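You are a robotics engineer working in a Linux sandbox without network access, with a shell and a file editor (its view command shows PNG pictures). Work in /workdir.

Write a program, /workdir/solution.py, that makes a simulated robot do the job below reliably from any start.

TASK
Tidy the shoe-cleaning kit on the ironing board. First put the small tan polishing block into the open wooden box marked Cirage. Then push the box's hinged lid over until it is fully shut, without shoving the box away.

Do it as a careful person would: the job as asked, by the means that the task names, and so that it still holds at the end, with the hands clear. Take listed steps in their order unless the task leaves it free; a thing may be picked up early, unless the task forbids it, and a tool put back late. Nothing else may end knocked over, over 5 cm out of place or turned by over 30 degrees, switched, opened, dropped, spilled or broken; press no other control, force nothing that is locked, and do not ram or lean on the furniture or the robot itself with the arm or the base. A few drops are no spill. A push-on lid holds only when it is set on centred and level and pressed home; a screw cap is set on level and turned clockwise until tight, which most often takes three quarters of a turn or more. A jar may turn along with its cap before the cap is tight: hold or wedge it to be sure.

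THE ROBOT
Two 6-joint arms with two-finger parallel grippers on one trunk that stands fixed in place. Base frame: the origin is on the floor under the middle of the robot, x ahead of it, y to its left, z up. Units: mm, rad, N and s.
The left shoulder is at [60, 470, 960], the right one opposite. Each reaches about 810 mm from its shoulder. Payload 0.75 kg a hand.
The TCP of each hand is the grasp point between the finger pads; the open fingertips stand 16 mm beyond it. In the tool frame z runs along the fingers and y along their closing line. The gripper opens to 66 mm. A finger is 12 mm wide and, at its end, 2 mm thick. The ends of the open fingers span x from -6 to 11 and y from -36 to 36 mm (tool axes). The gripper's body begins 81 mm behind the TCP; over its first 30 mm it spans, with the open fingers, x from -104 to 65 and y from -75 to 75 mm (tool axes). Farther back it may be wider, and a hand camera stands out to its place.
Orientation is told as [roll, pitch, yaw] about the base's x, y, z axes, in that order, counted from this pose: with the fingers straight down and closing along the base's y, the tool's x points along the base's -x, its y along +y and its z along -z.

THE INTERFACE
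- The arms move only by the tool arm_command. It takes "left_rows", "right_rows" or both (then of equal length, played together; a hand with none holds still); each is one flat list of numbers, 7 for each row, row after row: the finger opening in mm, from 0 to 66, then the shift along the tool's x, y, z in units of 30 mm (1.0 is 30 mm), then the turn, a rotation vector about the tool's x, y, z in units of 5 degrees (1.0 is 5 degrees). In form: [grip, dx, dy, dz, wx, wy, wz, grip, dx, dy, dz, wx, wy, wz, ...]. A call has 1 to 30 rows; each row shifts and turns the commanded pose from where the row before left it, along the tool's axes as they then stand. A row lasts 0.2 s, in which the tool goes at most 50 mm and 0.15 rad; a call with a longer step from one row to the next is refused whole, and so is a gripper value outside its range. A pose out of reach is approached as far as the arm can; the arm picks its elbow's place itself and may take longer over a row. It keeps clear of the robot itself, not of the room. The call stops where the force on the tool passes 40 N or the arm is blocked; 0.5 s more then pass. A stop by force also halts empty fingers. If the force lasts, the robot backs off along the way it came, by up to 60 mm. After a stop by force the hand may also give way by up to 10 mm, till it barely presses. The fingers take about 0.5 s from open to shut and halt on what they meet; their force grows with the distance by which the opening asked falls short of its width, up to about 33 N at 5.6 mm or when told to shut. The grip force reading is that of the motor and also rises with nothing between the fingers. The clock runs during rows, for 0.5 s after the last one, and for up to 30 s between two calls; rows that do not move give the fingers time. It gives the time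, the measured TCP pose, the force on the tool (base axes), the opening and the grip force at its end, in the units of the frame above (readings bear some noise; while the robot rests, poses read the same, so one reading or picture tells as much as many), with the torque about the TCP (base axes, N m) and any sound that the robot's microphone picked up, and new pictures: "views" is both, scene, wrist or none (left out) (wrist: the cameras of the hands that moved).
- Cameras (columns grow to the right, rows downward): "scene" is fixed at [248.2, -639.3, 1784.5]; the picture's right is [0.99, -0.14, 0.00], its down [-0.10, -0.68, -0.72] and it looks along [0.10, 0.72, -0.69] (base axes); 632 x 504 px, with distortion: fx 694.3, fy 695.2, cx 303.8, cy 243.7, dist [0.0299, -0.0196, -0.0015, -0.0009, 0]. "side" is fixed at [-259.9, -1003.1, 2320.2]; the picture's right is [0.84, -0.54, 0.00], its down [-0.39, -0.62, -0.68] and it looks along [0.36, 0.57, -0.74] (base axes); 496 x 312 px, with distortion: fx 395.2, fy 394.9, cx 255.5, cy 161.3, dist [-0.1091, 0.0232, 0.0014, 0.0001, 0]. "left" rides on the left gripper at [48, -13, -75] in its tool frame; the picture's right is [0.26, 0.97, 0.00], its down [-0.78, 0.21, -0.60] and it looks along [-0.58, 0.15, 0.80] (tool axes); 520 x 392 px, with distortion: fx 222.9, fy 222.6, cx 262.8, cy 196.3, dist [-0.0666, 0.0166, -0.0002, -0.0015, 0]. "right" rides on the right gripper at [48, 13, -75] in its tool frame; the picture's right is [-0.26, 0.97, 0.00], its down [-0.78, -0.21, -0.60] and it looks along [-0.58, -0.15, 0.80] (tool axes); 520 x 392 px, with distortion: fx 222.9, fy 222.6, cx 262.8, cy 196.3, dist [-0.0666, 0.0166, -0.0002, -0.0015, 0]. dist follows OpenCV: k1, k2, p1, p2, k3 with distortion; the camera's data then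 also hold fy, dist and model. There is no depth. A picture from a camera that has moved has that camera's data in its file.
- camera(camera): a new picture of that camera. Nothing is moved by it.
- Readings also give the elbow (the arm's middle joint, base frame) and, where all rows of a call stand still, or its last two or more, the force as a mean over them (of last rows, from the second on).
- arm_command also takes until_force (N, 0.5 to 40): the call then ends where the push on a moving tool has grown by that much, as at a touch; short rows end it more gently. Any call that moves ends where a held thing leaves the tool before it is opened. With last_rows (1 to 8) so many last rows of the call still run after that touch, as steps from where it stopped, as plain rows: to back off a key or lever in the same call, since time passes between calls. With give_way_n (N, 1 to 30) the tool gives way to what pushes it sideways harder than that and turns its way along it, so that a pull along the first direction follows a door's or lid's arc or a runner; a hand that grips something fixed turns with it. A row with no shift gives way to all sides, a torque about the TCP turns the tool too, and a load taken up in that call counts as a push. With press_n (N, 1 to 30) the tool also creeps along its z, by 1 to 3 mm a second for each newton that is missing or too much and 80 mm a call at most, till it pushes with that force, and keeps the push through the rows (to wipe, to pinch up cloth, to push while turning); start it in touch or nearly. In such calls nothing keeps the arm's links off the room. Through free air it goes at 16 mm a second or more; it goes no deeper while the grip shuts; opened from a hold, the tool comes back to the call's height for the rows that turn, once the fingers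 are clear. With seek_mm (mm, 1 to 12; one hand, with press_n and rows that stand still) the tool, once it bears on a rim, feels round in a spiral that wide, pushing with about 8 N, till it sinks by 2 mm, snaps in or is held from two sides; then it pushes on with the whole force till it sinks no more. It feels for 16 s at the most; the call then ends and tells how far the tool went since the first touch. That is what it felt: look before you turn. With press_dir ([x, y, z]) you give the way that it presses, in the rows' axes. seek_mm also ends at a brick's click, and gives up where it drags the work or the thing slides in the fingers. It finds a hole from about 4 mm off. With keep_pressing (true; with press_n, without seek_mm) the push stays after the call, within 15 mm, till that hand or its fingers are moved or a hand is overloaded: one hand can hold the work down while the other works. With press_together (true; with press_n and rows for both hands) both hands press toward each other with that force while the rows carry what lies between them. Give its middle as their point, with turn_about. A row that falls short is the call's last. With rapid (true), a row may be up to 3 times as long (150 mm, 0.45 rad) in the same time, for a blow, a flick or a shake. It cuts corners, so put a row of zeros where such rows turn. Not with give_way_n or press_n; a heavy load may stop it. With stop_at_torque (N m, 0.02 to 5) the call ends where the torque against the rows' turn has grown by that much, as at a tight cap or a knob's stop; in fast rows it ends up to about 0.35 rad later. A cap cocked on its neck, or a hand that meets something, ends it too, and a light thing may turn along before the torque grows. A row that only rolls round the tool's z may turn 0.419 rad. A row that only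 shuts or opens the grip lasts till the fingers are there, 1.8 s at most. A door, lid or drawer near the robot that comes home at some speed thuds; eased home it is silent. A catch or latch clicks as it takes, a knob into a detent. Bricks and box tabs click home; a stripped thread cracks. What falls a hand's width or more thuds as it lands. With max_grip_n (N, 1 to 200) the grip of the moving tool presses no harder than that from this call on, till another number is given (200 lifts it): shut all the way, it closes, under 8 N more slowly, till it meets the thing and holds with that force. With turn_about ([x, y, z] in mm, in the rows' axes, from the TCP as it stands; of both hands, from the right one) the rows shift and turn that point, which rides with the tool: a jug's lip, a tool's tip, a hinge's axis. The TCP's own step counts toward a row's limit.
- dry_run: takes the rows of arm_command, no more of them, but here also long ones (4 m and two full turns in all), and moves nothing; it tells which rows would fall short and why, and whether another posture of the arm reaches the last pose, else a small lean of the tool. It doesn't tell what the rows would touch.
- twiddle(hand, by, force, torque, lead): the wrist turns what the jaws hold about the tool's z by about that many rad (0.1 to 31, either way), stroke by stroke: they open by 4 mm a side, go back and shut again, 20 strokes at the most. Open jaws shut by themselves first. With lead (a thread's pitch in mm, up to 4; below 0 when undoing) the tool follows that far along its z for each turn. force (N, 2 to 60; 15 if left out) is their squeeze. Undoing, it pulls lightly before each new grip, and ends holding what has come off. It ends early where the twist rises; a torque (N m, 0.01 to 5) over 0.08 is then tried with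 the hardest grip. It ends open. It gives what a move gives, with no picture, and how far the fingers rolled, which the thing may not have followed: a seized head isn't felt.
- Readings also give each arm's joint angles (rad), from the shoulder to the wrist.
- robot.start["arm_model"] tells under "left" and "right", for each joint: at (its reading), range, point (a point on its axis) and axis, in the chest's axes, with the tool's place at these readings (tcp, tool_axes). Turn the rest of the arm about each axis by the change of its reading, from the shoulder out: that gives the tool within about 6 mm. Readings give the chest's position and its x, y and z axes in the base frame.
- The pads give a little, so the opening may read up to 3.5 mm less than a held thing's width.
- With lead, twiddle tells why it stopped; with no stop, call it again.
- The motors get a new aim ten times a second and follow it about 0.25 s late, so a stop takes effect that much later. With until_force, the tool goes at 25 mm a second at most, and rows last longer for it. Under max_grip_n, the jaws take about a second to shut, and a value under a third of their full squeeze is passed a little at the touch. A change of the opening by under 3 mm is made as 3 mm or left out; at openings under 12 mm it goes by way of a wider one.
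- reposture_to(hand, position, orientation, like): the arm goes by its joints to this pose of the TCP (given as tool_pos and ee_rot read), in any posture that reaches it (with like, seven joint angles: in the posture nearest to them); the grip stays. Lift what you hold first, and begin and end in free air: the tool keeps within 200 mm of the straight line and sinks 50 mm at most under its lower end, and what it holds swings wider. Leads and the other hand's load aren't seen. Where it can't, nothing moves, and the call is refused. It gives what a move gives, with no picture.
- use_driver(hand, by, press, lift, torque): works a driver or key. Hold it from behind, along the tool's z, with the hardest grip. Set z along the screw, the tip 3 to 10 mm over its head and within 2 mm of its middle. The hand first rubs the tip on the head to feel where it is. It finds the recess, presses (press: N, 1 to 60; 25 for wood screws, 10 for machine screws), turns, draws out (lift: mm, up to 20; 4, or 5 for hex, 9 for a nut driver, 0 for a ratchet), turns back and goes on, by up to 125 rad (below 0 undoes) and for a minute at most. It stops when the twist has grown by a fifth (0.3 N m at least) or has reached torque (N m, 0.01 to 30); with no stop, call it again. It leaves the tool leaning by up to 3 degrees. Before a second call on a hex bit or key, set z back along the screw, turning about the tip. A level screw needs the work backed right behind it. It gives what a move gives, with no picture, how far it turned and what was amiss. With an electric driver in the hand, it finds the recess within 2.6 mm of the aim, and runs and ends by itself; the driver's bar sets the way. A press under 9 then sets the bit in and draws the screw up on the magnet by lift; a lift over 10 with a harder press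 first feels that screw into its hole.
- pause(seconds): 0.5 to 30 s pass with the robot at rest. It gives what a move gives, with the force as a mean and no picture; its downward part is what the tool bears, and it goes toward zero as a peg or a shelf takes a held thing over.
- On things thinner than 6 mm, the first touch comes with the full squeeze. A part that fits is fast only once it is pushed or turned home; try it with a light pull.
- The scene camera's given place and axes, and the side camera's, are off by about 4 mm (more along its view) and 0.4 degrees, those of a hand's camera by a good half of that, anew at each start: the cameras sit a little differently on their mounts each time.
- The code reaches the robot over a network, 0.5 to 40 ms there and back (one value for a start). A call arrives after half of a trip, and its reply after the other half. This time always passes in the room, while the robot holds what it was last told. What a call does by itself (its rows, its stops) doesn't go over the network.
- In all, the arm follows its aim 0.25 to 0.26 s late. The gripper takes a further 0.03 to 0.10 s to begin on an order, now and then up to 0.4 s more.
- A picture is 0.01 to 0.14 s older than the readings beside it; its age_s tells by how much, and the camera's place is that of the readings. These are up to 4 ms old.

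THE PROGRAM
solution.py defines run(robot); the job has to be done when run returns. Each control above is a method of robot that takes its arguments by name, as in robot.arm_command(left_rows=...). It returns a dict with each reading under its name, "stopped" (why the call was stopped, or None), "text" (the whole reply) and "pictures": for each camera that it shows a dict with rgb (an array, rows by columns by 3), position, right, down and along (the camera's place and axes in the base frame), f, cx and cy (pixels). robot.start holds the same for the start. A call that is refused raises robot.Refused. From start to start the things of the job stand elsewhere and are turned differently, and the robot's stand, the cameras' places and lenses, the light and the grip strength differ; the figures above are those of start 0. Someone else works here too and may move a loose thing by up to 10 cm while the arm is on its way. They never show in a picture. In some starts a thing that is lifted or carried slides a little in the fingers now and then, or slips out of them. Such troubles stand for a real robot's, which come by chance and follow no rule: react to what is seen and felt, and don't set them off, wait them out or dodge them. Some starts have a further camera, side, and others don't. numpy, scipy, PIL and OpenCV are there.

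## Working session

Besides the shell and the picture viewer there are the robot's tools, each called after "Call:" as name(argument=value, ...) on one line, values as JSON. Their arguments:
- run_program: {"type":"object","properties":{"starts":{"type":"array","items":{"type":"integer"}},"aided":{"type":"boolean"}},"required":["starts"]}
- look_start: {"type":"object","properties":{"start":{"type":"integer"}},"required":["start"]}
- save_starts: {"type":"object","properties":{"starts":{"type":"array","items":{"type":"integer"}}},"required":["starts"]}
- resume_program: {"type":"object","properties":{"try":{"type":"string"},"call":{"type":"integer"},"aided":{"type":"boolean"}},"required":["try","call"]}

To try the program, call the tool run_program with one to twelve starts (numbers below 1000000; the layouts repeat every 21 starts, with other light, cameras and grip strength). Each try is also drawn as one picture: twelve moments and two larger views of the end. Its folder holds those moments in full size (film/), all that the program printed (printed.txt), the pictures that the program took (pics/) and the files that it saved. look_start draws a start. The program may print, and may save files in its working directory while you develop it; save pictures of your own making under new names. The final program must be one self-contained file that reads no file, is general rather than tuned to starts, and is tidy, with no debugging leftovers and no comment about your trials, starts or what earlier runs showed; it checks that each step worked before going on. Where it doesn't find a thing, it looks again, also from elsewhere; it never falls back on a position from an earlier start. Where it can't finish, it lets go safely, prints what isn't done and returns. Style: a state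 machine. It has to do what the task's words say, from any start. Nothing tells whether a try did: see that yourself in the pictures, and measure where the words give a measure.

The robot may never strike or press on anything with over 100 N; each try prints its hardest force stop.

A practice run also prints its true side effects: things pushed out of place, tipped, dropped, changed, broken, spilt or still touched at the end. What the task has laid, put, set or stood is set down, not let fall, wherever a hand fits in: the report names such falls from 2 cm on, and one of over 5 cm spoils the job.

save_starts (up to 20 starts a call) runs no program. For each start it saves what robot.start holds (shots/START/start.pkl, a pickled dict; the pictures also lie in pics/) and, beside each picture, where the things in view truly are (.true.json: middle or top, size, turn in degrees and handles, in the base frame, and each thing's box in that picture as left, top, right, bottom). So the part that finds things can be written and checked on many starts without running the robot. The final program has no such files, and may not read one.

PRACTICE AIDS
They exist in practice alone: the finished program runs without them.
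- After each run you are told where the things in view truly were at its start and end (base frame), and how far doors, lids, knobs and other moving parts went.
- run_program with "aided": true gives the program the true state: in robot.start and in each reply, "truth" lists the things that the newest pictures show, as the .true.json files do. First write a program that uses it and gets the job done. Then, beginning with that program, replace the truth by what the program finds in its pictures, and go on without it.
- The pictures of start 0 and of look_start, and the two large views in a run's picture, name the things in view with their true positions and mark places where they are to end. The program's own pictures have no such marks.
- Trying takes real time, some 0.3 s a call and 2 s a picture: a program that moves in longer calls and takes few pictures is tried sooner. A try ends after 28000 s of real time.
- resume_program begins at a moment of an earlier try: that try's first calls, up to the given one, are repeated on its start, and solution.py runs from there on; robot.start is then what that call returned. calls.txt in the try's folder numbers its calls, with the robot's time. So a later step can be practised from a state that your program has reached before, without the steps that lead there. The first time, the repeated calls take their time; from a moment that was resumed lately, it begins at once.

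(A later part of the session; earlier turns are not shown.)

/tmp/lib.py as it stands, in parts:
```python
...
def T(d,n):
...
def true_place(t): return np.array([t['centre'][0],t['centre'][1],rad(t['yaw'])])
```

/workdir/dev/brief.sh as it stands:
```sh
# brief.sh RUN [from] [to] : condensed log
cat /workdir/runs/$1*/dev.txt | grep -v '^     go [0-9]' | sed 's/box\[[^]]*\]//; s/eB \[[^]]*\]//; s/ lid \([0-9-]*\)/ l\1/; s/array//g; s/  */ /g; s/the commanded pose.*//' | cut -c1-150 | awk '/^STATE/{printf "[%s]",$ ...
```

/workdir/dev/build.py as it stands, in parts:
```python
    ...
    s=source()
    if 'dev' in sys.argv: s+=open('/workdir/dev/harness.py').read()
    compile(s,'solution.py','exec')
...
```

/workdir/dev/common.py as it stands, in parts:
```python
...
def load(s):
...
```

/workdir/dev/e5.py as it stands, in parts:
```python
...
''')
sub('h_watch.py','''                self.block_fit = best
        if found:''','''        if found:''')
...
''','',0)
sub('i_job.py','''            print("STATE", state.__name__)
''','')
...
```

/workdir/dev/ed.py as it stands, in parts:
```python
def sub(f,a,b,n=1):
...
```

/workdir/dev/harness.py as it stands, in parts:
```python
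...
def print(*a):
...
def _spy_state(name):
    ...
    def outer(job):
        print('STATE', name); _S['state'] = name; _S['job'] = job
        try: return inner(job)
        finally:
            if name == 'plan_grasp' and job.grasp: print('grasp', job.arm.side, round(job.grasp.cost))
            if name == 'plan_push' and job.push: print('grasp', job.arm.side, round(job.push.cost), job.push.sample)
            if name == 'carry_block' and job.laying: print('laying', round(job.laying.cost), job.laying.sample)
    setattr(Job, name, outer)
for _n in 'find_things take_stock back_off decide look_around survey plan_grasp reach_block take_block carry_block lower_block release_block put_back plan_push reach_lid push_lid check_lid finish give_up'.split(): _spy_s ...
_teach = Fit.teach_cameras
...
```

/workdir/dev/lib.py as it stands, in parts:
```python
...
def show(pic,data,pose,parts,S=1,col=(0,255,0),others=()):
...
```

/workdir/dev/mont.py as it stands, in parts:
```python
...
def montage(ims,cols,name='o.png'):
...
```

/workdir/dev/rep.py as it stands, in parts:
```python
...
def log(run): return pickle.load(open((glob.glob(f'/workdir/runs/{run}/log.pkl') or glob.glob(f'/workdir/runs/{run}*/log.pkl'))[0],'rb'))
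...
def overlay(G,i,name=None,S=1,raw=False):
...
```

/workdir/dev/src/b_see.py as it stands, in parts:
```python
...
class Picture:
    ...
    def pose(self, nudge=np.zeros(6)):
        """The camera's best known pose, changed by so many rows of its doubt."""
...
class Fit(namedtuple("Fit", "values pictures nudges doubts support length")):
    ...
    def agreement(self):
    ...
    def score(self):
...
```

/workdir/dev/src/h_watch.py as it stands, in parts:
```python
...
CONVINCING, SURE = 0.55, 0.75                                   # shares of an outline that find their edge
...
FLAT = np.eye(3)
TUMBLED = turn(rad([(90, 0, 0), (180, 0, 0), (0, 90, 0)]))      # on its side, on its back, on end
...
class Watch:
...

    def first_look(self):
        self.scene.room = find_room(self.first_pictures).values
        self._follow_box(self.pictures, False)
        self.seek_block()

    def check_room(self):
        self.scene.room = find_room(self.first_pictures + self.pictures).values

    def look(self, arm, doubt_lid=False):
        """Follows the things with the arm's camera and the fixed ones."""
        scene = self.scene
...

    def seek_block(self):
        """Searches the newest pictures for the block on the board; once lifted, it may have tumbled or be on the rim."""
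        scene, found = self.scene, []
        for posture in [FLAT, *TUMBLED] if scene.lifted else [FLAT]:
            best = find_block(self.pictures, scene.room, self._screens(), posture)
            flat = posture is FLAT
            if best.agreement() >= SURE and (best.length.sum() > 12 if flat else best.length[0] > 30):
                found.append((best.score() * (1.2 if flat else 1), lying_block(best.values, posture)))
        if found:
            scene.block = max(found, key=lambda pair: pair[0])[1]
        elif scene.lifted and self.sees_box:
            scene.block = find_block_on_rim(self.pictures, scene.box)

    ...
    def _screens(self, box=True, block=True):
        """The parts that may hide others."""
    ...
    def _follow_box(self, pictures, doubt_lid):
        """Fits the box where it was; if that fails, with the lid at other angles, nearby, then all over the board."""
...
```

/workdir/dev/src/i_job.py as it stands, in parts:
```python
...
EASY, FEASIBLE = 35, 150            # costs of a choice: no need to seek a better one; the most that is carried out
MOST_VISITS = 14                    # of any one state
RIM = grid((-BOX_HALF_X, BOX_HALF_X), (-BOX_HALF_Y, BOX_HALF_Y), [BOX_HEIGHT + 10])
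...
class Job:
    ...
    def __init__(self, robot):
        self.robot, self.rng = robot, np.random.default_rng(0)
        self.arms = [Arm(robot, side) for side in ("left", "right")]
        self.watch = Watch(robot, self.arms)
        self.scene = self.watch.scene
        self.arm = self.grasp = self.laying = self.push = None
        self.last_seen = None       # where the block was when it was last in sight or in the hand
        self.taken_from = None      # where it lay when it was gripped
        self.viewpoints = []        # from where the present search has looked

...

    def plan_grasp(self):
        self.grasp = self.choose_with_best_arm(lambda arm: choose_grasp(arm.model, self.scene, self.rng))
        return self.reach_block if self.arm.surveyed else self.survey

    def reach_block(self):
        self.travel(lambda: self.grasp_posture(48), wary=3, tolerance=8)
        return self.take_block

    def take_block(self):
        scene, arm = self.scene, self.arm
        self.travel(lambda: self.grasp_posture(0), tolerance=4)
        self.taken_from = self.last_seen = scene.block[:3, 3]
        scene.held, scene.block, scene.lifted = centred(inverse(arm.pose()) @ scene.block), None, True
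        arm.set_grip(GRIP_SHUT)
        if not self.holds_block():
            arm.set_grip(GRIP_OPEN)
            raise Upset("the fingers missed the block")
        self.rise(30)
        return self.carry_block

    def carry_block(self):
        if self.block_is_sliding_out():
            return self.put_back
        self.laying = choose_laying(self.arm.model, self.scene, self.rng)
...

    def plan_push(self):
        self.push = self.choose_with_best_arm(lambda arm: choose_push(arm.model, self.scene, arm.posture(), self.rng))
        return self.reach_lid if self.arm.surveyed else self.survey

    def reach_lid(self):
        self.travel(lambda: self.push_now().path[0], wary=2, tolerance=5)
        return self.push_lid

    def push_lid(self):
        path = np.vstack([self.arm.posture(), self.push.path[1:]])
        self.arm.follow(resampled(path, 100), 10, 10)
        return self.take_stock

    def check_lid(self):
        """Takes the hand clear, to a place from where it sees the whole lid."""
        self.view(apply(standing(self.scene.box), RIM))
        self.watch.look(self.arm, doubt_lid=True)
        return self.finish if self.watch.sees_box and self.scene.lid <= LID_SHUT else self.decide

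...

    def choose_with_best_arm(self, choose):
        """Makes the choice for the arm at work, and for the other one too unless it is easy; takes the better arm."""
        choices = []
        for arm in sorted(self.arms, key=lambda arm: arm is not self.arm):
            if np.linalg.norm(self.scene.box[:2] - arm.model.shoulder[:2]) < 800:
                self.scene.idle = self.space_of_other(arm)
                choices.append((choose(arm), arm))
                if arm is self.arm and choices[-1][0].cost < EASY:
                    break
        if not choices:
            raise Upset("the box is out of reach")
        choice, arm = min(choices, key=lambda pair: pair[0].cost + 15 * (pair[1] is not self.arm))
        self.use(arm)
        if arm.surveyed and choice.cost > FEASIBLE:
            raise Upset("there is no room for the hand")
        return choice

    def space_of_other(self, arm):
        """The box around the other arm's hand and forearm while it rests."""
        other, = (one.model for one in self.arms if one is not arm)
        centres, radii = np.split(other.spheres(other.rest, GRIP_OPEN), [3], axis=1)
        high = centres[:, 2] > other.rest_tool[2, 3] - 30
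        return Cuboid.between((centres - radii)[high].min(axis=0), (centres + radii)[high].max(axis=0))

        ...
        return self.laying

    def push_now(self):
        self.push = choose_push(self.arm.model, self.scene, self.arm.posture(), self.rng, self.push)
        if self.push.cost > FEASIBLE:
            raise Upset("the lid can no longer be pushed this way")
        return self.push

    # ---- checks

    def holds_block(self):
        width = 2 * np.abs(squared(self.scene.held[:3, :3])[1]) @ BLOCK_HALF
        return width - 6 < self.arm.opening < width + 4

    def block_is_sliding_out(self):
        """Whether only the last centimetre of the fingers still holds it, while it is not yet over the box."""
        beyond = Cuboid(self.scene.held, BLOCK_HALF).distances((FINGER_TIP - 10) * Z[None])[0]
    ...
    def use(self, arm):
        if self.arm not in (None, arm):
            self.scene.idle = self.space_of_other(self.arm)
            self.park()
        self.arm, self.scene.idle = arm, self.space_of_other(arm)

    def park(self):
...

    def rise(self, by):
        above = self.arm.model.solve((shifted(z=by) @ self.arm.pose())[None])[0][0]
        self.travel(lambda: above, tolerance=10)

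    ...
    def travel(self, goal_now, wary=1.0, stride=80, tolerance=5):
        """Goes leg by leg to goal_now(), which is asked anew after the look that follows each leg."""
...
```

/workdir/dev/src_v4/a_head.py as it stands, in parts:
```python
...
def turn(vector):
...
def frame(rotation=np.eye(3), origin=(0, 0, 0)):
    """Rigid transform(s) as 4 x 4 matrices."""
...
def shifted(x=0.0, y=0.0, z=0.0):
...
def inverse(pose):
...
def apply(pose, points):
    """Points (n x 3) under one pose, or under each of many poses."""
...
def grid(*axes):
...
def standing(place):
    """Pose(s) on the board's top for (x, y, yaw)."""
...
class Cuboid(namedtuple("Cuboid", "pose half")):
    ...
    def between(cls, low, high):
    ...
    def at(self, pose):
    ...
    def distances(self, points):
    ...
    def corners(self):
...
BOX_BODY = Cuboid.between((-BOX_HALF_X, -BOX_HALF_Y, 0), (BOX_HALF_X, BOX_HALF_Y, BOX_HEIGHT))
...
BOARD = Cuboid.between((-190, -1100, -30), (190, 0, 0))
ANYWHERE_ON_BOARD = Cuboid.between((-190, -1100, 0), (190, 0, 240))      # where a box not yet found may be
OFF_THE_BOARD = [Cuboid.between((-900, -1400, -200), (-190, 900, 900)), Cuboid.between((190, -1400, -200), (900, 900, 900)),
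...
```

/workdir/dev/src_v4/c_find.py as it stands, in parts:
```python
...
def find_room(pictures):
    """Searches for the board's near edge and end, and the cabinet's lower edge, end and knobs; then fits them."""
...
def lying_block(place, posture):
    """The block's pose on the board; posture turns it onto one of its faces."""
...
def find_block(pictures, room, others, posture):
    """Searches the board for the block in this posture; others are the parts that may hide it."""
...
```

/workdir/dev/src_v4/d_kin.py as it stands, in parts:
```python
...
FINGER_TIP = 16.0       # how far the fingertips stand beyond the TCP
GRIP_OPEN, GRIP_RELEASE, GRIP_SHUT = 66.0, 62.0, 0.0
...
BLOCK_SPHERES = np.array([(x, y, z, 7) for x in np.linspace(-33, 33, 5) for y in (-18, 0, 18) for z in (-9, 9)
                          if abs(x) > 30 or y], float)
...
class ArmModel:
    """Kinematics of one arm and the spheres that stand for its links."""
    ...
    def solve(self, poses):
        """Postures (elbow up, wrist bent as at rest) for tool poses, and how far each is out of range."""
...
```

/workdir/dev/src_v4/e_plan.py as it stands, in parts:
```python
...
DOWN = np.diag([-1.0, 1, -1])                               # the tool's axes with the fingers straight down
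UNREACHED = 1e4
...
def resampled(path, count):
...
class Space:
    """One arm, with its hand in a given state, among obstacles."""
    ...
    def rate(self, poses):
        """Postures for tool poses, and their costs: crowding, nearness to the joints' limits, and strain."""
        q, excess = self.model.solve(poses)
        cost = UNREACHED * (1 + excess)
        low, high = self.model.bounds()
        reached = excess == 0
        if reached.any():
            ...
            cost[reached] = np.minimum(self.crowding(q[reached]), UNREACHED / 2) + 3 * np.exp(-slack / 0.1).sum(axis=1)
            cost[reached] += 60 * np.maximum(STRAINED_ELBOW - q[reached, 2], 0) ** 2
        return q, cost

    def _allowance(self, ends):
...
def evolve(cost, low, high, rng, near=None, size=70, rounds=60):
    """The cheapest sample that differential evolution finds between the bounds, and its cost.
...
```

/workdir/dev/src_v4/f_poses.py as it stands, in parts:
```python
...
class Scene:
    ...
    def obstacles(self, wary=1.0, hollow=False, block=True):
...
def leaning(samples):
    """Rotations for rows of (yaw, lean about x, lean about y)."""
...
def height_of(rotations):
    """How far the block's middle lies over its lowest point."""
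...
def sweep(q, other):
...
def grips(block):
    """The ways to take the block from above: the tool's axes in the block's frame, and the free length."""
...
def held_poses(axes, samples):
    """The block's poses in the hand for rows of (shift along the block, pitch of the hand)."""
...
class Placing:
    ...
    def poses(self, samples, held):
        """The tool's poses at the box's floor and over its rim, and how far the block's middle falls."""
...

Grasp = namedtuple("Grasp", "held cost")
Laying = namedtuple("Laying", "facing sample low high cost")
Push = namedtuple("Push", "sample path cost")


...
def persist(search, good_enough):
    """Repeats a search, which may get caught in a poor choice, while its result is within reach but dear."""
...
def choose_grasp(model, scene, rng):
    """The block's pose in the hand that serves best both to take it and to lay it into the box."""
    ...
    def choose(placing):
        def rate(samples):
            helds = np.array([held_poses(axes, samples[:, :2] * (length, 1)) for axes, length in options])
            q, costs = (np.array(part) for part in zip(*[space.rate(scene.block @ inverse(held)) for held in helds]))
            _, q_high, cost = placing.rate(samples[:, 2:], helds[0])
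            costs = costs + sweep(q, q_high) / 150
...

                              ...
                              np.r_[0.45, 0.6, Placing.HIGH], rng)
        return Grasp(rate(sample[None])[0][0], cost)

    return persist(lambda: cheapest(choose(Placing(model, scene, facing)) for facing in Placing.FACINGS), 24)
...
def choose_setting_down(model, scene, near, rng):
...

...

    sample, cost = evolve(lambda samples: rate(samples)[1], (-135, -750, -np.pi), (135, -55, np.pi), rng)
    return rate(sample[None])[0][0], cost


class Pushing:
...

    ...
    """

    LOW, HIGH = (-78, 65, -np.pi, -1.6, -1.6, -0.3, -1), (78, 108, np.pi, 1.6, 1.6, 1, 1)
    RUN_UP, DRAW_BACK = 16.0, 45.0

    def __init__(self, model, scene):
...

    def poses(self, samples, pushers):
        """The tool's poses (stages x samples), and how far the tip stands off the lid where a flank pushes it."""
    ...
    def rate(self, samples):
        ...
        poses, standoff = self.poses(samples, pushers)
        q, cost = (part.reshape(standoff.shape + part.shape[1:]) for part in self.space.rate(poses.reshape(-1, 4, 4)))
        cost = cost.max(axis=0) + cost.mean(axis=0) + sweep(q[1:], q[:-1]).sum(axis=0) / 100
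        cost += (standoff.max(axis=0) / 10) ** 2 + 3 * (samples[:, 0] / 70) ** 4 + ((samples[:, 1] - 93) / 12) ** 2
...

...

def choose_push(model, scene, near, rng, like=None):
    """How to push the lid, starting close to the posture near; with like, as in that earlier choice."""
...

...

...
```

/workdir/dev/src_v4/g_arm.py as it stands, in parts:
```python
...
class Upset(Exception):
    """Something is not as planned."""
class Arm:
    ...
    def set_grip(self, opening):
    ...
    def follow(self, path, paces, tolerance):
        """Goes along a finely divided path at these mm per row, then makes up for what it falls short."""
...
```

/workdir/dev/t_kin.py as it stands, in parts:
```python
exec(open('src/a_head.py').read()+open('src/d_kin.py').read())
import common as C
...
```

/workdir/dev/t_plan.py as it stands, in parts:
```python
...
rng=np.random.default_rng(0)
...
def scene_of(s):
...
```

```bash
cd /workdir/dev; cat > e6.py <<'EOF'
from ed import *
sub('f_poses.py','''Push = namedtuple("Push", "sample path cost")
''','''Stroke = namedtuple("Stroke", "sample path cost")
''')
sub('f_poses.py','''    sample, cost = evolve(lambda samples: rate(samples)[1], (-135, -750, -np.pi), (135, -55, np.pi), rng)
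    return rate(sample[None])[0][0], cost

''','''    (x, y, _), (far_x, far_y, _) = WELL_ON_BOARD.corners()[[0, -1]]
    sample, cost = evolve(lambda samples: rate(samples)[1], (x, y, -np.pi), (far_x, far_y, np.pi), rng)
    return rate(sample[None])[0][0], cost


class Dragging:
    """Rates ways to drag the block, with the shut fingertips pressed on its top, to where the hand can grip it.

    A sample is the hand's (yaw, lean x, lean y), and the stroke's length and direction.
    """

    LOW, HIGH = (-np.pi, -0.95, -0.95, 30, -4), (np.pi, 0.95, 0.95, 160, 4)
    SHARES, HEIGHTS = np.array([(0, 25), (0, -8), (0.33, -8), (0.67, -8), (1, -8), (1, 30)]).T[..., None, None]
    TRAIL = 8.0         # the fingertips press this far behind the block's middle, so that it does not tip

    def __init__(self, model, scene):
        self.block, self.box = scene.block, BOX_BODY.at(standing(scene.box))
        self.board = WELL_ON_BOARD.at(standing(scene.room))
        self.shut, self.open = (Space(model, scene.obstacles(block=False), grip) for grip in (GRIP_SHUT, GRIP_OPEN))
        self.helds = np.array([held_poses(axes, grid([0], (-0.25, 0.25))) for axes, _ in grips(scene.block)])

    def rate(self, samples):
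        """Postures (stages x samples) and costs."""
        ways = turn(samples[:, 4:] * Z) @ X
        shifts = self.SHARES * samples[:, 3:4] * ways
        tips = self.block[:3, 3] + (height_of(self.block[:3, :3]) + self.HEIGHTS) * Z + shifts - self.TRAIL * ways
        q, cost = self.shut.rate(frame(leaning(samples) @ DOWN, tips) @ shifted(z=-FINGER_TIP))
        cost = cost.max(axis=0) + sweep(q[1:], q[:-1]).sum(axis=0) / 30
        cost += 300 * np.maximum(np.linalg.norm(samples[:, 1:3], axis=1) - 0.8, 0) ** 2

        blocks = frame(origin=shifts[1:-1]) @ self.block
        gaps = self.box.distances(apply(blocks, BLOCK_SPHERES[:, :3])).min(axis=-1) - BLOCK_SPHERES[0, 3]
        cost += 10 * np.maximum(np.minimum(gaps[0] + 4, 15) - gaps[1:].min(axis=0), 0)
        cost += 10 * np.maximum(self.board.distances(blocks[-1, :, :3, 3]), 0)
        gripping = self.open.rate(blocks[-1] @ inverse(self.helds)[:, :, None])[1]
        return q, cost + np.minimum(gripping.mean(axis=1).min(axis=0), UNREACHED)

''')
between('f_poses.py','def choose_push(',None,'''def choose_stroke(strokes, near, rng, like=None):
    """The best stroke of a Dragging or a Pushing that starts close to the posture near; with like, that one anew."""
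    def rate(samples):
        q, costs = strokes.rate(samples)
        return q, costs + sweep(q[0], near) / 200

    def choose():
        sample = like.sample if like else evolve(lambda samples: rate(samples)[1], strokes.LOW, strokes.HIGH, rng)[0]
        q, costs = rate(sample[None])
        return Stroke(sample, q[:, 0], costs[0])

    return choose() if like else persist(choose, strokes.GOOD_ENOUGH)
''')
sub('f_poses.py','''    RUN_UP, DRAW_BACK = 16.0, 45.0
''','''    RUN_UP, DRAW_BACK, GOOD_ENOUGH = 16.0, 45.0, 14
''')
sub('f_poses.py','''so that it does not tip
''','''so that it does not tip
    GOOD_ENOUGH = 30
''')
sub('f_poses.py','''        q, cost = (part.reshape(standoff.shape + part.shape[1:]) for part in self.space.rate(poses.reshape(-1, 4, 4)))
''','''        q, cost = self.space.rate(poses)
''')
sub('f_poses.py','''            q, costs = (np.array(part) for part in zip(*[space.rate(scene.block @ inverse(held)) for held in helds]))
''','''            q, costs = space.rate(scene.block @ inverse(helds))
''')
sub('e_plan.py','''        q, excess = self.model.solve(poses)
        cost = UNREACHED''','''        q, excess = self.model.solve(poses.reshape(-1, 4, 4))
        cost = UNREACHED''')
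sub('e_plan.py','''q[reached, 2], 0) ** 2
        return q, cost
''','''q[reached, 2], 0) ** 2
        return q.reshape(poses.shape[:-2] + (6,)), cost.reshape(poses.shape[:-2])
''')
sub('a_head.py','''ANYWHERE_ON_BOARD =''','''WELL_ON_BOARD = Cuboid.between((-135, -750, 0), (135, -55, 240))         # where the block's middle may be put
ANYWHERE_ON_BOARD =''')
EOF
python e6.py; cat > t_drag.py <<'EOF'
from t_plan import *
def pick_cost(m,scene):
    sp=Space(m,scene.obstacles(block=False),GRIP_OPEN); S=grid(np.linspace(-.45,.45,5),np.linspace(-.6,.6,9))
    return min(sp.rate(scene.block@inverse(held_poses(a,S*(l,1))))[1].min() for a,l in grips(scene.block))
if __name__=='__main__':
  for s in eval(sys.argv[1]):
    st,scene=scene_of(s); k0=true_place(load(s)[1]['felt polishing block']); ms=[]
    for side in ('left','right'):
        m=ArmModel(st,side); m.side=side
        if np.linalg.norm(scene.box[:2]-m.shoulder[:2])<800: ms.append(m)
    n=bad=0; todo=[]
    while n<40:
        a=rng.uniform(0,7); place=k0+np.r_[rng.uniform(50,100)*np.array([np.cos(a),np.sin(a)]),rng.normal(0,.1)]
        scene.block=lying_block(place,np.eye(3))
        gap=(BOX_BODY.at(standing(scene.box)).distances(apply(scene.block,BLOCK_SPHERES[:,:3]))-7).min()
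        x,y,_=apply(inverse(standing(scene.room)),[scene.block[:3,3]])[0]
        if gap<3 or abs(x)>165 or y>-25: continue
        n+=1
        if min(pick_cost(m,scene) for m in ms)>100: bad+=1; todo.append((place,gap))
    out=f'{s} bad {bad}/{n}'
    for place,gap in todo[:2]:
        scene.block=lying_block(place,np.eye(3)); t=time.time()
        D,m=min([(choose_stroke(Dragging(m,scene),m.rest,rng),m) for m in ms],key=lambda r:r[0].cost); t=time.time()-t
        scene.block=frame(origin=D.sample[3]*turn(D.sample[4]*Z)@X)@scene.block
        out+=f' | gap {gap:.0f} {m.side[0]} drag {D.cost:.0f} len {D.sample[3]:.0f} lean {np.degrees(np.linalg.norm(D.sample[1:3])):.0f} then {min(choose_grasp(m,scene,rng).cost for m in ms):.0f} ({t:.0f}s)'
    print(out,flush=True)
EOF
export OMP_NUM_THREADS=1; (python t_drag.py 'range(0,21,2)' > a.txt 2>&1 &  python t_drag.py 'range(1,21,2)' > b.txt 2>&1; wait); cat a.txt b.txt
```

```text
0 bad 2/40 | gap 4 r drag 11 len 64 lean 46 then 21 (4s) | gap 20 r drag 10 len 54 lean 46 then 23 (9s)
2 bad 0/40
4 bad 0/40
6 bad 17/40 | gap 30 l drag 8 len 60 lean 38 then 13 (2s) | gap 27 l drag 8 len 66 lean 38 then 13 (3s)
8 bad 0/40
10 bad 5/40 | gap 34 l drag 14 len 140 lean 46 then 11 (2s) | gap 17 l drag 10 len 85 lean 46 then 11 (2s)
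12 bad 0/40
14 bad 0/40
16 bad 0/40
18 bad 0/40
20 bad 12/40 | gap 8 r drag 14 len 75 lean 46 then 64 (11s) | gap 9 r drag 12 len 63 lean 46 then 55 (11s)
1 bad 0/40
3 bad 0/40
5 bad 0/40
7 bad 0/40
9 bad 0/40
11 bad 0/40
13 bad 1/40 | gap 20 r drag 11 len 59 lean 46 then 23 (4s)
15 bad 5/40 | gap 38 l drag 8 len 61 lean 36 then 16 (2s) | gap 23 l drag 8 len 79 lean 35 then 15 (2s)
17 bad 4/40 | gap 10 r drag 9 len 70 lean 46 then 11 (8s) | gap 12 r drag 9 len 69 lean 46 then 11 (4s)
19 bad 2/40 | gap 12 r drag 8 len 54 lean 44 then 12 (10s) | gap 6 r drag 8 len 62 lean 46 then 12 (11s)
```

```bash
cd /workdir/dev; cat > e7.py <<'EOF'
from ed import *
sub('f_poses.py','''Grasp = namedtuple("Grasp", "held cost")''','''Grasp = namedtuple("Grasp", "held tightness cost")''')
sub('f_poses.py','''        return Grasp(rate(sample[None])[0][0], cost)
''','''        held = rate(sample[None])[0][0]
        return Grasp(held, space.rate(scene.block @ inverse(held))[1], cost)
''')
between('h_watch.py','    def first_look(self):','    def check_room','''    def first_look(self):
        """Finds what the fixed cameras show."""
        scene = self.scene
        scene.room = find_room(self.first_pictures).values
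        self._follow_box(self.pictures, False)
        best = find_block(self.pictures, scene.room, self._screens(), FLAT)
        if best.agreement() >= SURE and best.length.sum() > 12:
            scene.block = lying_block(best.values, FLAT)

''')
between('h_watch.py','    def seek_block(self):','        if found:','''    def seek_block(self):
        """Seeks the block, which the hand camera has to show; once lifted, it may have tumbled or be on the rim."""
        scene, found = self.scene, []
        for posture in [FLAT, *TUMBLED] if scene.lifted else [FLAT]:
            best = find_block(self.pictures, scene.room, self._screens(), posture)
            least_length, favour = (20, 1.2) if posture is FLAT else (30, 1)
            if best.agreement() >= SURE and best.length[0] > least_length:
                found.append((favour * best.score(), lying_block(best.values, posture)))
''')
J='i_job.py'
sub(J,'''MOST_VISITS = 14 ''','''TIGHT = 40                          # the cost of a hand's place from which on the block is rather dragged clear
MOST_VISITS = 14 ''')
sub(J,"self.arm = self.grasp = self.laying = self.push = None","self.arm = self.grasp = self.laying = self.stroke = None")
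between(J,'    def plan_grasp(self):','    def reach_block','''    def plan_grasp(self):
        self.grasp, arm = self.best_choice(lambda arm, scene: choose_grasp(arm.model, scene, self.rng))
        if self.arm and (self.grasp.tightness > TIGHT or self.grasp.cost > FEASIBLE):
            return self.plan_drag
        return self.go_on_with(arm, self.reach_block)

    def plan_drag(self):
        self.stroke, arm = self.best_stroke(Dragging)
        if self.stroke.cost > FEASIBLE:
            self.scene.block = None
            raise Upset("there is no room for the hand at the block")
        return self.go_on_with(arm, self.drag_block)

    def drag_block(self):
        """Drags the block out of a tight place; then it is sought anew."""
        self.arm.set_grip(GRIP_SHUT)
        self.travel(lambda: self.stroke_now(Dragging).path[0], wary=2, tolerance=4)
        self.scene.block = None
        self.make_stroke()
        self.last_seen = self.arm.pose()[:3, 3] - 60 * Z
        return self.take_stock

''')
between(J,'    def plan_push(self):','    def check_lid','''    def plan_push(self):
        self.stroke, arm = self.best_stroke(Pushing)
        if self.stroke.cost > FEASIBLE:
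            raise Upset("there is no room for the hand at the lid")
        return self.go_on_with(arm, self.push_lid)

    def push_lid(self):
        self.travel(lambda: self.stroke_now(Pushing).path[0], wary=2, tolerance=5)
        self.make_stroke()
        return self.take_stock

''')
between(J,'    def choose_with_best_arm(','    def space_of_other','''    def best_choice(self, choose):
        """Chooses for the arm at work, and for the other one too unless that was easy; gives a choice and its arm."""
        scene, choices = copy.copy(self.scene), []
        for arm in sorted(self.arms, key=lambda arm: arm is not self.arm):
            if np.linalg.norm(scene.box[:2] - arm.model.shoulder[:2]) < 800:
                scene.idle = self.space_of_other(arm)
                choices.append((choose(arm, scene), arm))
                if arm is self.arm and choices[-1][0].cost < EASY:
                    break
        if not choices:
            raise Upset("the box is out of reach")
        return min(choices, key=lambda pair: pair[0].cost + 15 * (pair[1] is not self.arm))

    def best_stroke(self, kind):
        return self.best_choice(lambda arm, scene: choose_stroke(kind(arm.model, scene), arm.posture(), self.rng))

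    def go_on_with(self, arm, state):
        self.use(arm)
        return state if arm.surveyed else self.survey

''')
between(J,'    def push_now(self):','    # ---- checks','''    def stroke_now(self, kind):
        self.stroke = choose_stroke(kind(self.arm.model, self.scene), self.arm.posture(), self.rng, self.stroke)
        if self.stroke.cost > FEASIBLE:
            raise Upset("there is no longer room for this stroke")
        return self.stroke

''')
sub(J,'''    def rise(self, by):''','''    def make_stroke(self):
        self.arm.follow(resampled(np.vstack([self.arm.posture(), self.stroke.path[1:]]), 100), 10, 10)

    def rise(self, by):''')
sub(J,'''        if self.arm not in (None, arm):
            self.scene.idle = self.space_of_other(self.arm)
            self.park()
''','''        if self.arm is not arm:
            self.park()
''')
H='/workdir/dev/harness.py'
sub(H,"print('grasp', job.arm.side, round(job.grasp.cost))","print('grasp', job.arm.side, round(job.grasp.cost), 'tight', round(float(job.grasp.tightness)))")
sub(H,"if name == 'plan_push' and job.push: print('grasp', job.arm.side, round(job.push.cost), job.push.sample)","if name in ('plan_push', 'plan_drag') and job.stroke: print('grasp', job.arm.side, round(job.stroke.cost), job.stroke.sample)")
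sub(H,"plan_push reach_lid push_lid","plan_drag drag_block plan_push push_lid")
EOF
python e7.py; python build.py dev; OMP_NUM_THREADS=1 python fake.py 20 | tail -8
```

```text
12 rows
12 rows
8 rows
cpu 36 s, sim 0 s, looks 3
```

Call:
run_program(starts=[207,209], aided=true)

```text
start 207: the program ran to its end; ended at 254 s after 124 calls; force stops 0; side effects: none; picture: runs/012_start207/film.png
truly, at the start (base frame, mm): felt polishing block middle [325.0, 71.0, 895.0], turned -126.0 degrees; shoe polish box middle [453.0, 235.0, 929.0], turned -158.0 degrees; shoe polish box lid middle [481.0, 164.0, 1039.0], turned to 100.3 degrees (shut 0.0, open 105.0); corks drawer middle [380.0, 380.0, 1316.0], slid to 0.0 (shut 0.0, open 133.0); string drawer middle [508.0, 253.0, 1316.0], slid to 0.0 (shut 0.0, open 133.0); nuts drawer middle [380.0, 380.0, 1466.0], slid to 0.0 (shut 0.0, open 133.0); soap drawer middle [508.0, 253.0, 1466.0], slid to 0.0 (shut 0.0, open 133.0); pegs drawer middle [635.0, 126.0, 1316.0], slid to 0.0 (shut 0.0, open 133.0); sewing box middle [483.0, 326.0, 1600.0], turned -43.0 degrees
truly, at the end (base frame, mm): felt polishing block middle [472.0, 239.0, 901.0], turned 116.0 degrees; shoe polish box middle [453.0, 235.0, 929.0], turned -158.0 degrees; shoe polish box lid middle [452.0, 235.0, 983.0], turned to -0.0 degrees (shut 0.0, open 105.0); corks drawer middle [380.0, 380.0, 1316.0], slid to 0.0 (shut 0.0, open 133.0); string drawer middle [508.0, 253.0, 1316.0], slid to 0.0 (shut 0.0, open 133.0); nuts drawer middle [380.0, 380.0, 1466.0], slid to 0.0 (shut 0.0, open 133.0); pegs drawer middle [635.0, 126.0, 1316.0], slid to 0.0 (shut 0.0, open 133.0); soap drawer middle [508.0, 253.0, 1466.0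], slid to 0.0 (shut 0.0, open 133.0)
truly, parts that move: shoe polish box lid turns from 0 (shut) to 105 (open) degrees: 100.3 at the start, -0 to 100.4 on the way, -0 at the end; corks drawer slides from 0 (shut) to 133 (open) mm: 0 at the start, 0 to 0 on the way, 0 at the end; string drawer slides from 0 (shut) to 133 (open) mm: 0 at the start, 0 to 0 on the way, 0 at the end; nuts drawer slides from 0 (shut) to 133 (open) mm: 0 at the start, 0 to 0 on the way, 0 at the end; soap drawer slides from 0 (shut) to 133 (open) mm: 0 at the start, 0 to 0 on the way, 0 at the end; pegs drawer slides from 0 (shut) to 133 (open) mm: 0 at the start, 0 to 0 on the way, 0 at the end; lids drawer slides from 0 (shut) to 133 (open) mm: 0 at the start, 0 to 0 on the way, 0 at the end; moulds drawer slides from 0 (shut) to 133 (open) mm: 0 at the start, 0 to 0 on the way, 0 at the end
release_block: there is no clear way
back_off: there is no clear way
back_off: there is no clear way
back_off: there is no clear way
back_off: there is no clear way
back_off: there is no clear way
   !! call 114 heard thud
The block is in the box and the lid is shut.
cpu 173 s, sim 254 s, looks 44

start 209: the program ran to its end; ended at 205 s after 104 calls; force stops 0; side effects: none; picture: runs/012_start209/film.png
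truly, at the start (base frame, mm): felt polishing block middle [307.0, 27.0, 895.0], turned 108.0 degrees; shoe polish box middle [475.0, -17.0, 929.0], turned 117.0 degrees; shoe polish box lid middle [407.0, -52.0, 1039.0], turned to 100.3 degrees (shut 0.0, open 105.0); napkin middle [448.0, -560.0, 881.0], its own corners [[340.0, -466.0, 880.0], [340.0, -471.0, 881.0], [346.0, -470.0, 882.0], [350.0, -467.0, 883.0]], 26% lying open; lids drawer middle [588.0, -390.0, 1316.0], slid to 0.0 (shut 0.0, open 133.0); radish drawer middle [588.0, -570.0, 1316.0], slid to 0.0 (shut 0.0, open 133.0); creased napkin middle [452.0, -295.0, 880.0], its own corners [[333.0, -168.0, 880.0], [322.0, -394.0, 883.0], [553.0, -408.0, 880.0], [565.0, -185.0, 881.0]], 100% lying open; ironing board middle [447.0, -399.0, 439.0], turned -90.0 degrees; pegs drawer middle [588.0, -210.0, 1316.0], slid to 0.0 (shut 0.0, open 133.0); bay drawer middle [588.0, -390.0, 1466.0], slid to 0.0 (shut 0.0, open 133.0); leek drawer middle [588.0, -750.0, 1316.0], slid to 0.0 (shut 0.0, open 133.0); thyme drawer middle [588.0, -570.0, 1466.0], slid to 0.0 (shut 0.0, open 133.0)
truly, at the end (base frame, mm): felt polishing block middle [471.0, -2.0, 901.0], turned -117.0 degrees; shoe polish box middle [471.0, -13.0, 929.0], turned 120.0 degrees; shoe polish box lid middle [471.0, -13.0, 983.0], turned to -0.0 degrees (shut 0.0, open 105.0); napkin middle [448.0, -560.0, 881.0], its own corners [[340.0, -466.0, 880.0], [340.0, -471.0, 881.0], [346.0, -470.0, 882.0], [350.0, -467.0, 883.0]], 26% lying open; lids drawer middle [588.0, -390.0, 1316.0], slid to 0.0 (shut 0.0, open 133.0); string drawer middle [588.0, -30.0, 1316.0], slid to 0.0 (shut 0.0, open 133.0); radish drawer middle [588.0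, -570.0, 1316.0], slid to 0.0 (shut 0.0, open 133.0); corks drawer middle [588.0, 150.0, 1316.0], slid to 0.0 (shut 0.0, open 133.0); creased napkin middle [452.0, -295.0, 880.0], its own corners [[333.0, -168.0, 880.0], [322.0, -394.0, 883.0], [553.0, -408.0, 880.0], [565.0, -185.0, 881.0]], 100% lying open; ironing board middle [447.0, -399.0, 439.0], turned -90.0 degrees; pegs drawer middle [588.0, -210.0, 1316.0], slid to 0.0 (shut 0.0, open 133.0); bay drawer middle [588.0, -390.0, 1466.0], slid to 0.0 (shut 0.0, open 133.0); leek drawer middle [588.0, -750.0, 1316.0], slid to 0.0 (shut 0.0, open 133.0); thyme drawer middle [588.0, -570.0, 1466.0], slid to 0.0 (shut 0.0, open 133.0); soap drawer middle [588.0, -30.0, 1466.0], slid to 0.0 (shut 0.0, open 133.0); nuts drawer middle [588.0, 150.0, 1466.0], slid to 0.0 (shut 0.0, open 133.0)
truly, parts that move: shoe polish box lid turns from 0 (shut) to 105 (open) degrees: 100.3 at the start, -0 to 105 on the way, -0 at the end; lids drawer slides from 0 (shut) to 133 (open) mm: 0 at the start, 0 to 0 on the way, 0 at the end; radish drawer slides from 0 (shut) to 133 (open) mm: 0 at the start, 0 to 0 on the way, 0 at the end; pegs drawer slides from 0 (shut) to 133 (open) mm: 0 at the start, 0 to 0 on the way, 0 at the end; bay drawer slides from 0 (shut) to 133 (open) mm: 0 at the start, 0 to 0 on the way, 0 at the end; leek drawer slides from 0 (shut) to 133 (open) mm: 0 at the start, 0 to 0 on the way, 0 at the end; thyme drawer slides from 0 (shut) to 133 (open) mm: 0 at the start, 0 to 0 on the way, 0 at the end; corks drawer slides from 0 (shut) to 133 (open) mm: 0 at the start, 0 to 0 on the way, 0 at the end
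   !! call 97 heard thud
The block is in the box and the lid is shut.
cpu 132 s, sim 204 s, looks 34
```

```bash
cd /workdir/dev; bash brief.sh 012_start207 4 45; echo; cat /workdir/runs/012_start209/dev.txt | grep -v '^     go [0-9]' | sed 's/box\[[^]]*\]//; s/  */ /g' | cut -c1-170 | sed -n 8,50p
```

```text
 L2 c6 t27 l99 blk[57:62/11:11] tl 100 eK [-0.3 -1.2 0. ] tilt 0/0 d 5.0 F 6
[decide][plan_grasp]grasp left 16 tight 1
[reach_block] L3 c9 t37 l99 blk[65:71/0:0] tl 100 eK [-0. -0.4 0. ] tilt 0/0 d 1.7 F 17
 L4 c12 t40 l99 blk[65:70/0:0] tl 100 eK [ 0.3 -1.3 0. ] tilt 0/0 d 0.8 F 14
 L5 c15 t43 l99 blk[58:66/0:0] tl 100 eK [-0.2 -3. 0. ] tilt 0/0 d 0.2 F 9
[take_block] L6 c18 t48 l99 blk[53:63/0:0] tl 100 eK [-1. -3.2 0. ] tilt 0/0 d 1.3 F 8
 L7 c22 t53 l99 tl 100 eK [-1.1 -2.6 -0.8] tilt 1/1 held [ 2.7 1.7 10.5] w 48.8 d 0.0 F 10
[carry_block] L8 c25 t64 l99 tl 100 eK [ 1.4 -2.8 -0.8] tilt 15/15 held [ 2.4 1.9 10. ] w 48.8 d 4.7 F 24
 L9 c28 t70 l99 tl 100 eK [ 1.6 -4.1 -0.6] tilt 25/26 held [1.7 0.8 9.6] w 48.8 d 1.1 F 22
 L10 c31 t76 l100 tl 100 eK [ 3. -1.1 -0.2] tilt 24/24 held [ 1.5 1. 10.7] w 48.8 d 2.5 F 20
 L11 c34 t80 l100 tl 100 eK [ 0.5 -0.5 0.8] tilt 24/24 held [ 1.4 0.3 10.9] w 48.8 d 1.4 F 18
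 L12 c37 t83 l100 tl 100 eK [-1.2 0.1 0.3] tilt 31/31 held [ 2.2 0.8 10.7] w 48.8 d 1.3 F 4
 L13 c40 t86 l98 tl 100 eK [-2. -6. -2.1] tilt 35/34 held [ 2.2 0.8 10.7] w 48.8 d 2.5 F 17
 L14 c43 t89 l99 tl 100 eK [-1.9 -0.3 -0.7] tilt 32/31 held [ 2.2 0.8 10.7] w 48.8 d 3.3 F 8
 L15 c46 t93 l100 tl 100 eK [-1.9 0.6 -0.9] tilt 33/33 held [ 2.2 0.8 10.7] w 48.8 d 1.1 F 11
laying 12 [-14.3 0.8 -0. -0.1 0.1 1. 27.2 -6. -0.1 0.4]
[lower_block] L16 c49 t97 l75 tl 100 eK [-3. 0.6 -0.4] tilt 27/27 held [ 2.2 0.8 10.7] w 48.8 d 0.0 F 7
 L17 c52 t104 l75 tl 100 eK [-2.5 0. -2.2] tilt 26/25 held [ 2.2 0.8 10.7] w 48.8 d 2.1 F 15
 L18 c55 t109 l100 tl 100 eK [-1. -1.1 -0.9] tilt 16/15 held [ 2.2 0.8 10.7] w 48.8 d 1.5 F 10
 L19 c59 t114 l99 tl 100 eK [-1.6 -0.2 -2. ] tilt 16/15 held [ 2.2 0.8 10.7] w 48.8 d 1.0 F 18
 L20 c62 t117 l100 tl 100 eK [-1.1 -1.7 -2.7] tilt 12/12 held [ 2.2 0.8 10.7] w 48.8 d 0.6 F 18
 L21 c65 t119 l100 tl 100 eK [-0.4 -2.1 -3.9] tilt 9/9 held [ 2.2 0.8 10.7] w 48.8 d 0.0 F 12
[release_block] L22 c69 t125 l-8 tl 100 d 2.3 F 8
release_block: there is no clear way
[take_stock] L23 c71 t125 l-8 tl 100 d 1.6 F 8
 go seek: stowed False block False None
[back_off]back_off: there is no clear way
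[take_stock] L24 c73 t125 l-8 tl 100 d 0.7 F 8
 go seek: stowed False block False None
[back_off]back_off: there is no clear way
[take_stock] L25 c75 t125 l-8 tl 100 d 0.6 F 8
 go seek: stowed False block False None
[back_off]back_off: there is no clear way
[take_stock] L26 c77 t125 l-8 tl 100 d 0.7 F 8
 go seek: stowed False block False None
[back_off]back_off: there is no clear way
[take_stock] L27 c79 t125 l-8 tl 100 d 0.3 F 8
 go seek: stowed False block False None
[back_off]back_off: there is no clear way
[take_stock] L28 c81 t125 l98 tl 100 d 0.4 F 8
 go seek: stowed False block False None
[back_off] L29 c84 t199 l99 tl 100 d 1.6 F 10

 L2 c6 t35 lid 101 blk[46:50/37:40] eB [4.1 2.8 0.8] tl 100 eK [ 1.9 -1.1 0. ] tilt 0/0 d 1.9 F 7
STATE decide
STATE plan_grasp
grasp left 59 tight 3
STATE reach_block
 L3 c9 t67 lid 101 blk[41:43/26:28] eB [4.7 3.8 0.7] tl 100 eK [0.8 0.2 0. ] tilt 0/0 d 1.5 F 14
 L4 c12 t69 lid 102 blk[41:44/17:18] eB [5.3 4.2 0.5] tl 100 eK [1.4 1. 0. ] tilt 0/0 d 2.0 F 18
 L5 c15 t72 lid 102 blk[69:75/21:23] eB [4.8 5. 0.4] tl 100 eK [0.3 2. 0. ] tilt 0/0 d 0.7 F 20
STATE take_block
 L6 c18 t74 lid 102 blk[67:74/7:8] eB [5.3 4.4 0.4] tl 100 eK [-0.1 2. 0. ] tilt 0/0 d 1.4 F 8
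 L7 c22 t78 lid 102 eB [4.7 5.3 0.1] tl 100 eK [-1.6 2.8 -0.1] tilt 0/0 held [-17.5 2.8 10.6] w 48.9 d 0.5 F 10
STATE carry_block
 L8 c25 t101 lid 102 eB [3.8 6. 0.3] tl 100 eK [-3.5 1.6 -0.6] tilt 16/16 held [-18.7 2.7 10.7] w 48.9 d 1.5 F 8
 L9 c28 t113 lid 102 eB [3.6 5.4 0.7] tl 100 eK [-2.8 1.5 -0.9] tilt 29/28 held [-18.7 3.3 10.6] w 48.9 d 1.5 F 7
 L10 c31 t123 lid 102 eB [2.7 4.9 0.6] tl 100 eK [-2.6 1. 0.5] tilt 40/40 held [-19.3 2.6 8.9] w 48.9 d 1.1 F 8
 L11 c34 t128 lid 101 eB [3.4 3.8 0.5] tl 100 eK [-0.2 -0.1 1.6] tilt 36/36 held [-19.3 2.5 9. ] w 48.9 d 2.1 F 24
 L12 c37 t131 lid 101 eB [2.9 4.5 0.7] tl 100 eK [-1.2 -4.3 1.3] tilt 43/39 held [-20.1 3.3 14.1] w 48.9 d 0.9 F 4
 L13 c40 t135 lid 101 eB [2.7 3.4 0.4] tl 100 eK [ 1.4 1.3 -1.2] tilt 36/33 held [-14.8 3.1 10.7] w 48.9 d 1.9 F 16
 L14 c43 t138 lid 101 eB [2.7 5.1 0.9] tl 100 eK [-2.1 3.3 -1.3] tilt 38/38 held [-13.7 2.8 10.3] w 48.9 d 3.4 F 20
 L15 c46 t142 lid 101 eB [2.4 4.9 0.6] tl 100 eK [-2.6 2.5 -1.9] tilt 38/42 held [-13.7 2.8 10.3] w 48.9 d 3.2 F 31
 L16 c49 t144 lid 101 eB [2.3 4.7 0.7] tl 100 eK [-1.6 2.3 -1. ] tilt 41/44 held [-13.7 2.8 10.3] w 48.9 d 0.8 F 34
laying 37 [17.3 -5. 0.6 0.1 0.3 1. 7. 7.9 0.2 0.3]
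STATE lower_block
 L17 c52 t147 lid 101 eB [2.4 4.5 0.3] tl 100 eK [-0.6 2.8 -0.1] tilt 35/38 held [-13.7 2.8 10.3] w 48.9 d 2.3 F 34
 L18 c55 t150 lid 101 eB [2.2 3.9 0.1] tl 100 eK [-0.7 0.6 0.9] tilt 29/31 held [-13.7 2.8 10.3] w 48.9 d 2.8 F 34
 L19 c59 t154 lid 101 eB [1.9 4.1 0.2] tl 100 eK [-1.2 0.1 -0.6] tilt 23/26 held [-13.7 2.8 10.3] w 48.9 d 0.6 F 7
 L20 c64 t161 lid 107 eB [ 1.7 3.8 -0.7] tl 105 eK [-0.4 -1.6 -0.2] tilt 18/20 held [-13.7 2.8 10.3] w 48.9 d 1.5 F 36
 L21 c68 t167 lid 107 eB [ 2.9 3.6 -0.2] tl 105 eK [-0.2 -0.9 -0.8] tilt 17/18 held [-13.7 2.8 10.3] w 48.9 d 0.7 F 11
STATE release_block
 L22 c72 t176 lid 105 eB [ 2.3 3.6 -0.6] tl 104 d 0.8 F 40
 L23 c75 t178 lid 105 eB [ 2.1 4. -0.1] tl 104 d 5.2 F 20
STATE look_around
 L24 c79 t181 lid 105 eB [1.3 3.6 0. ] tl 104 d 1.2 F 27
 L25 c82 t183 lid 105 eB [ 2.2 2.5 -0. ] tl 104 d 2.3 F 21
 go inside 0.85
STATE take_stock
 L26 c84 t183 lid 105 eB [ 2.2 2.5 -0. ] tl 104 d 0.3 F 21
STATE decide
STATE plan_push
grasp left 4 [31.5 93.3 -0.8 -0.4 -0.6 -0.3 -0.4]
STATE push_lid
 L27 c87 t190 lid 105 eB [ 2. 2.6 -0.2] tl 104 d 2.0 F 12
 L28 c90 t192 lid 105 eB [ 3.2 2.2 -0.5] tl 104 d 2.6 F 18
```

```bash
cd /workdir/dev; grep -E '^ +L(1[3-9]|2[0-9]) ' /workdir/runs/012_start207/dev.txt | cut -c1-90; cat > t_x.py <<'EOF'
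from rep import *
G=log('012_start207')
ims=[]
for i in (15,16,22):
    ims.append(overlay(G,i)); im=overlay(G,i,'scene',2); ims.append(im[140:140+432,300:300+560])
montage([ims[i] for i in (0,2,4,1,3,5)],3)
EOF
OMP_NUM_THREADS=1 python t_x.py
```

```text
   L13 c40 t86 box[22:25/34:40] lid 98 eB [  5.9 -12.4   0.9] tl 100 eK [-2.  -6.  -2.1] t
   L14 c43 t89 box[51:81/35:40] lid 99 eB [ 4.1 -8.7  0.2] tl 100 eK [-1.9 -0.3 -0.7] tilt
   L15 c46 t93 box[30:48/34:40] lid 100 eB [ 4.1 -8.9  0.5] tl 100 eK [-1.9  0.6 -0.9] til
   L16 c49 t97 box[0:0/28:28] lid 75 eB [ 4.4 -9.4  0.4] tl 100 eK [-3.   0.6 -0.4] tilt 2
   L17 c52 t104 box[25:28/26:27] lid 75 eB [ 4.3 -8.9 -0.3] tl 100 eK [-2.5  0.  -2.2] til
   L18 c55 t109 box[46:59/36:40] lid 100 eB [ 5.5 -9.  -0.4] tl 100 eK [-1.  -1.1 -0.9] ti
   L19 c59 t114 box[41:52/50:53] lid 99 eB [ 5.2 -8.7 -0.6] tl 100 eK [-1.6 -0.2 -2. ] til
   L20 c62 t117 box[11:14/59:62] lid 100 eB [ 5.7 -9.  -0.7] tl 100 eK [-1.1 -1.7 -2.7] ti
   L21 c65 t119 box[0:0/53:56] lid 100 eB [ 5.6 -9.  -0.5] tl 100 eK [-0.4 -2.1 -3.9] tilt
   L22 c69 t125 box[27:35/33:34] lid -8 eB [  4.1 -10.   -1. ] tl 100 d 2.3 F 8
   L23 c71 t125 box[29:36/32:33] lid -8 eB [  4.2 -11.   -0.7] tl 100 d 1.6 F 8
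   L24 c73 t125 box[30:40/32:33] lid -8 eB [  4.3 -11.   -0.6] tl 100 d 0.7 F 8
   L25 c75 t125 box[32:43/32:33] lid -8 eB [  4.1 -11.2  -0.7] tl 100 d 0.6 F 8
   L26 c77 t125 box[32:43/32:33] lid -8 eB [  3.5 -11.2  -0.7] tl 100 d 0.7 F 8
   L27 c79 t125 box[33:44/32:33] lid -8 eB [  3.8 -11.2  -0.6] tl 100 d 0.3 F 8
   L28 c81 t125 box[28:31/39:44] lid 98 eB [  5.7 -10.5  -0. ] tl 100 d 0.4 F 8
   L29 c84 t199 box[56:68/32:36] lid 99 eB [ 6.2 -9.4 -0.1] tl 100 d 1.6 F 10
```

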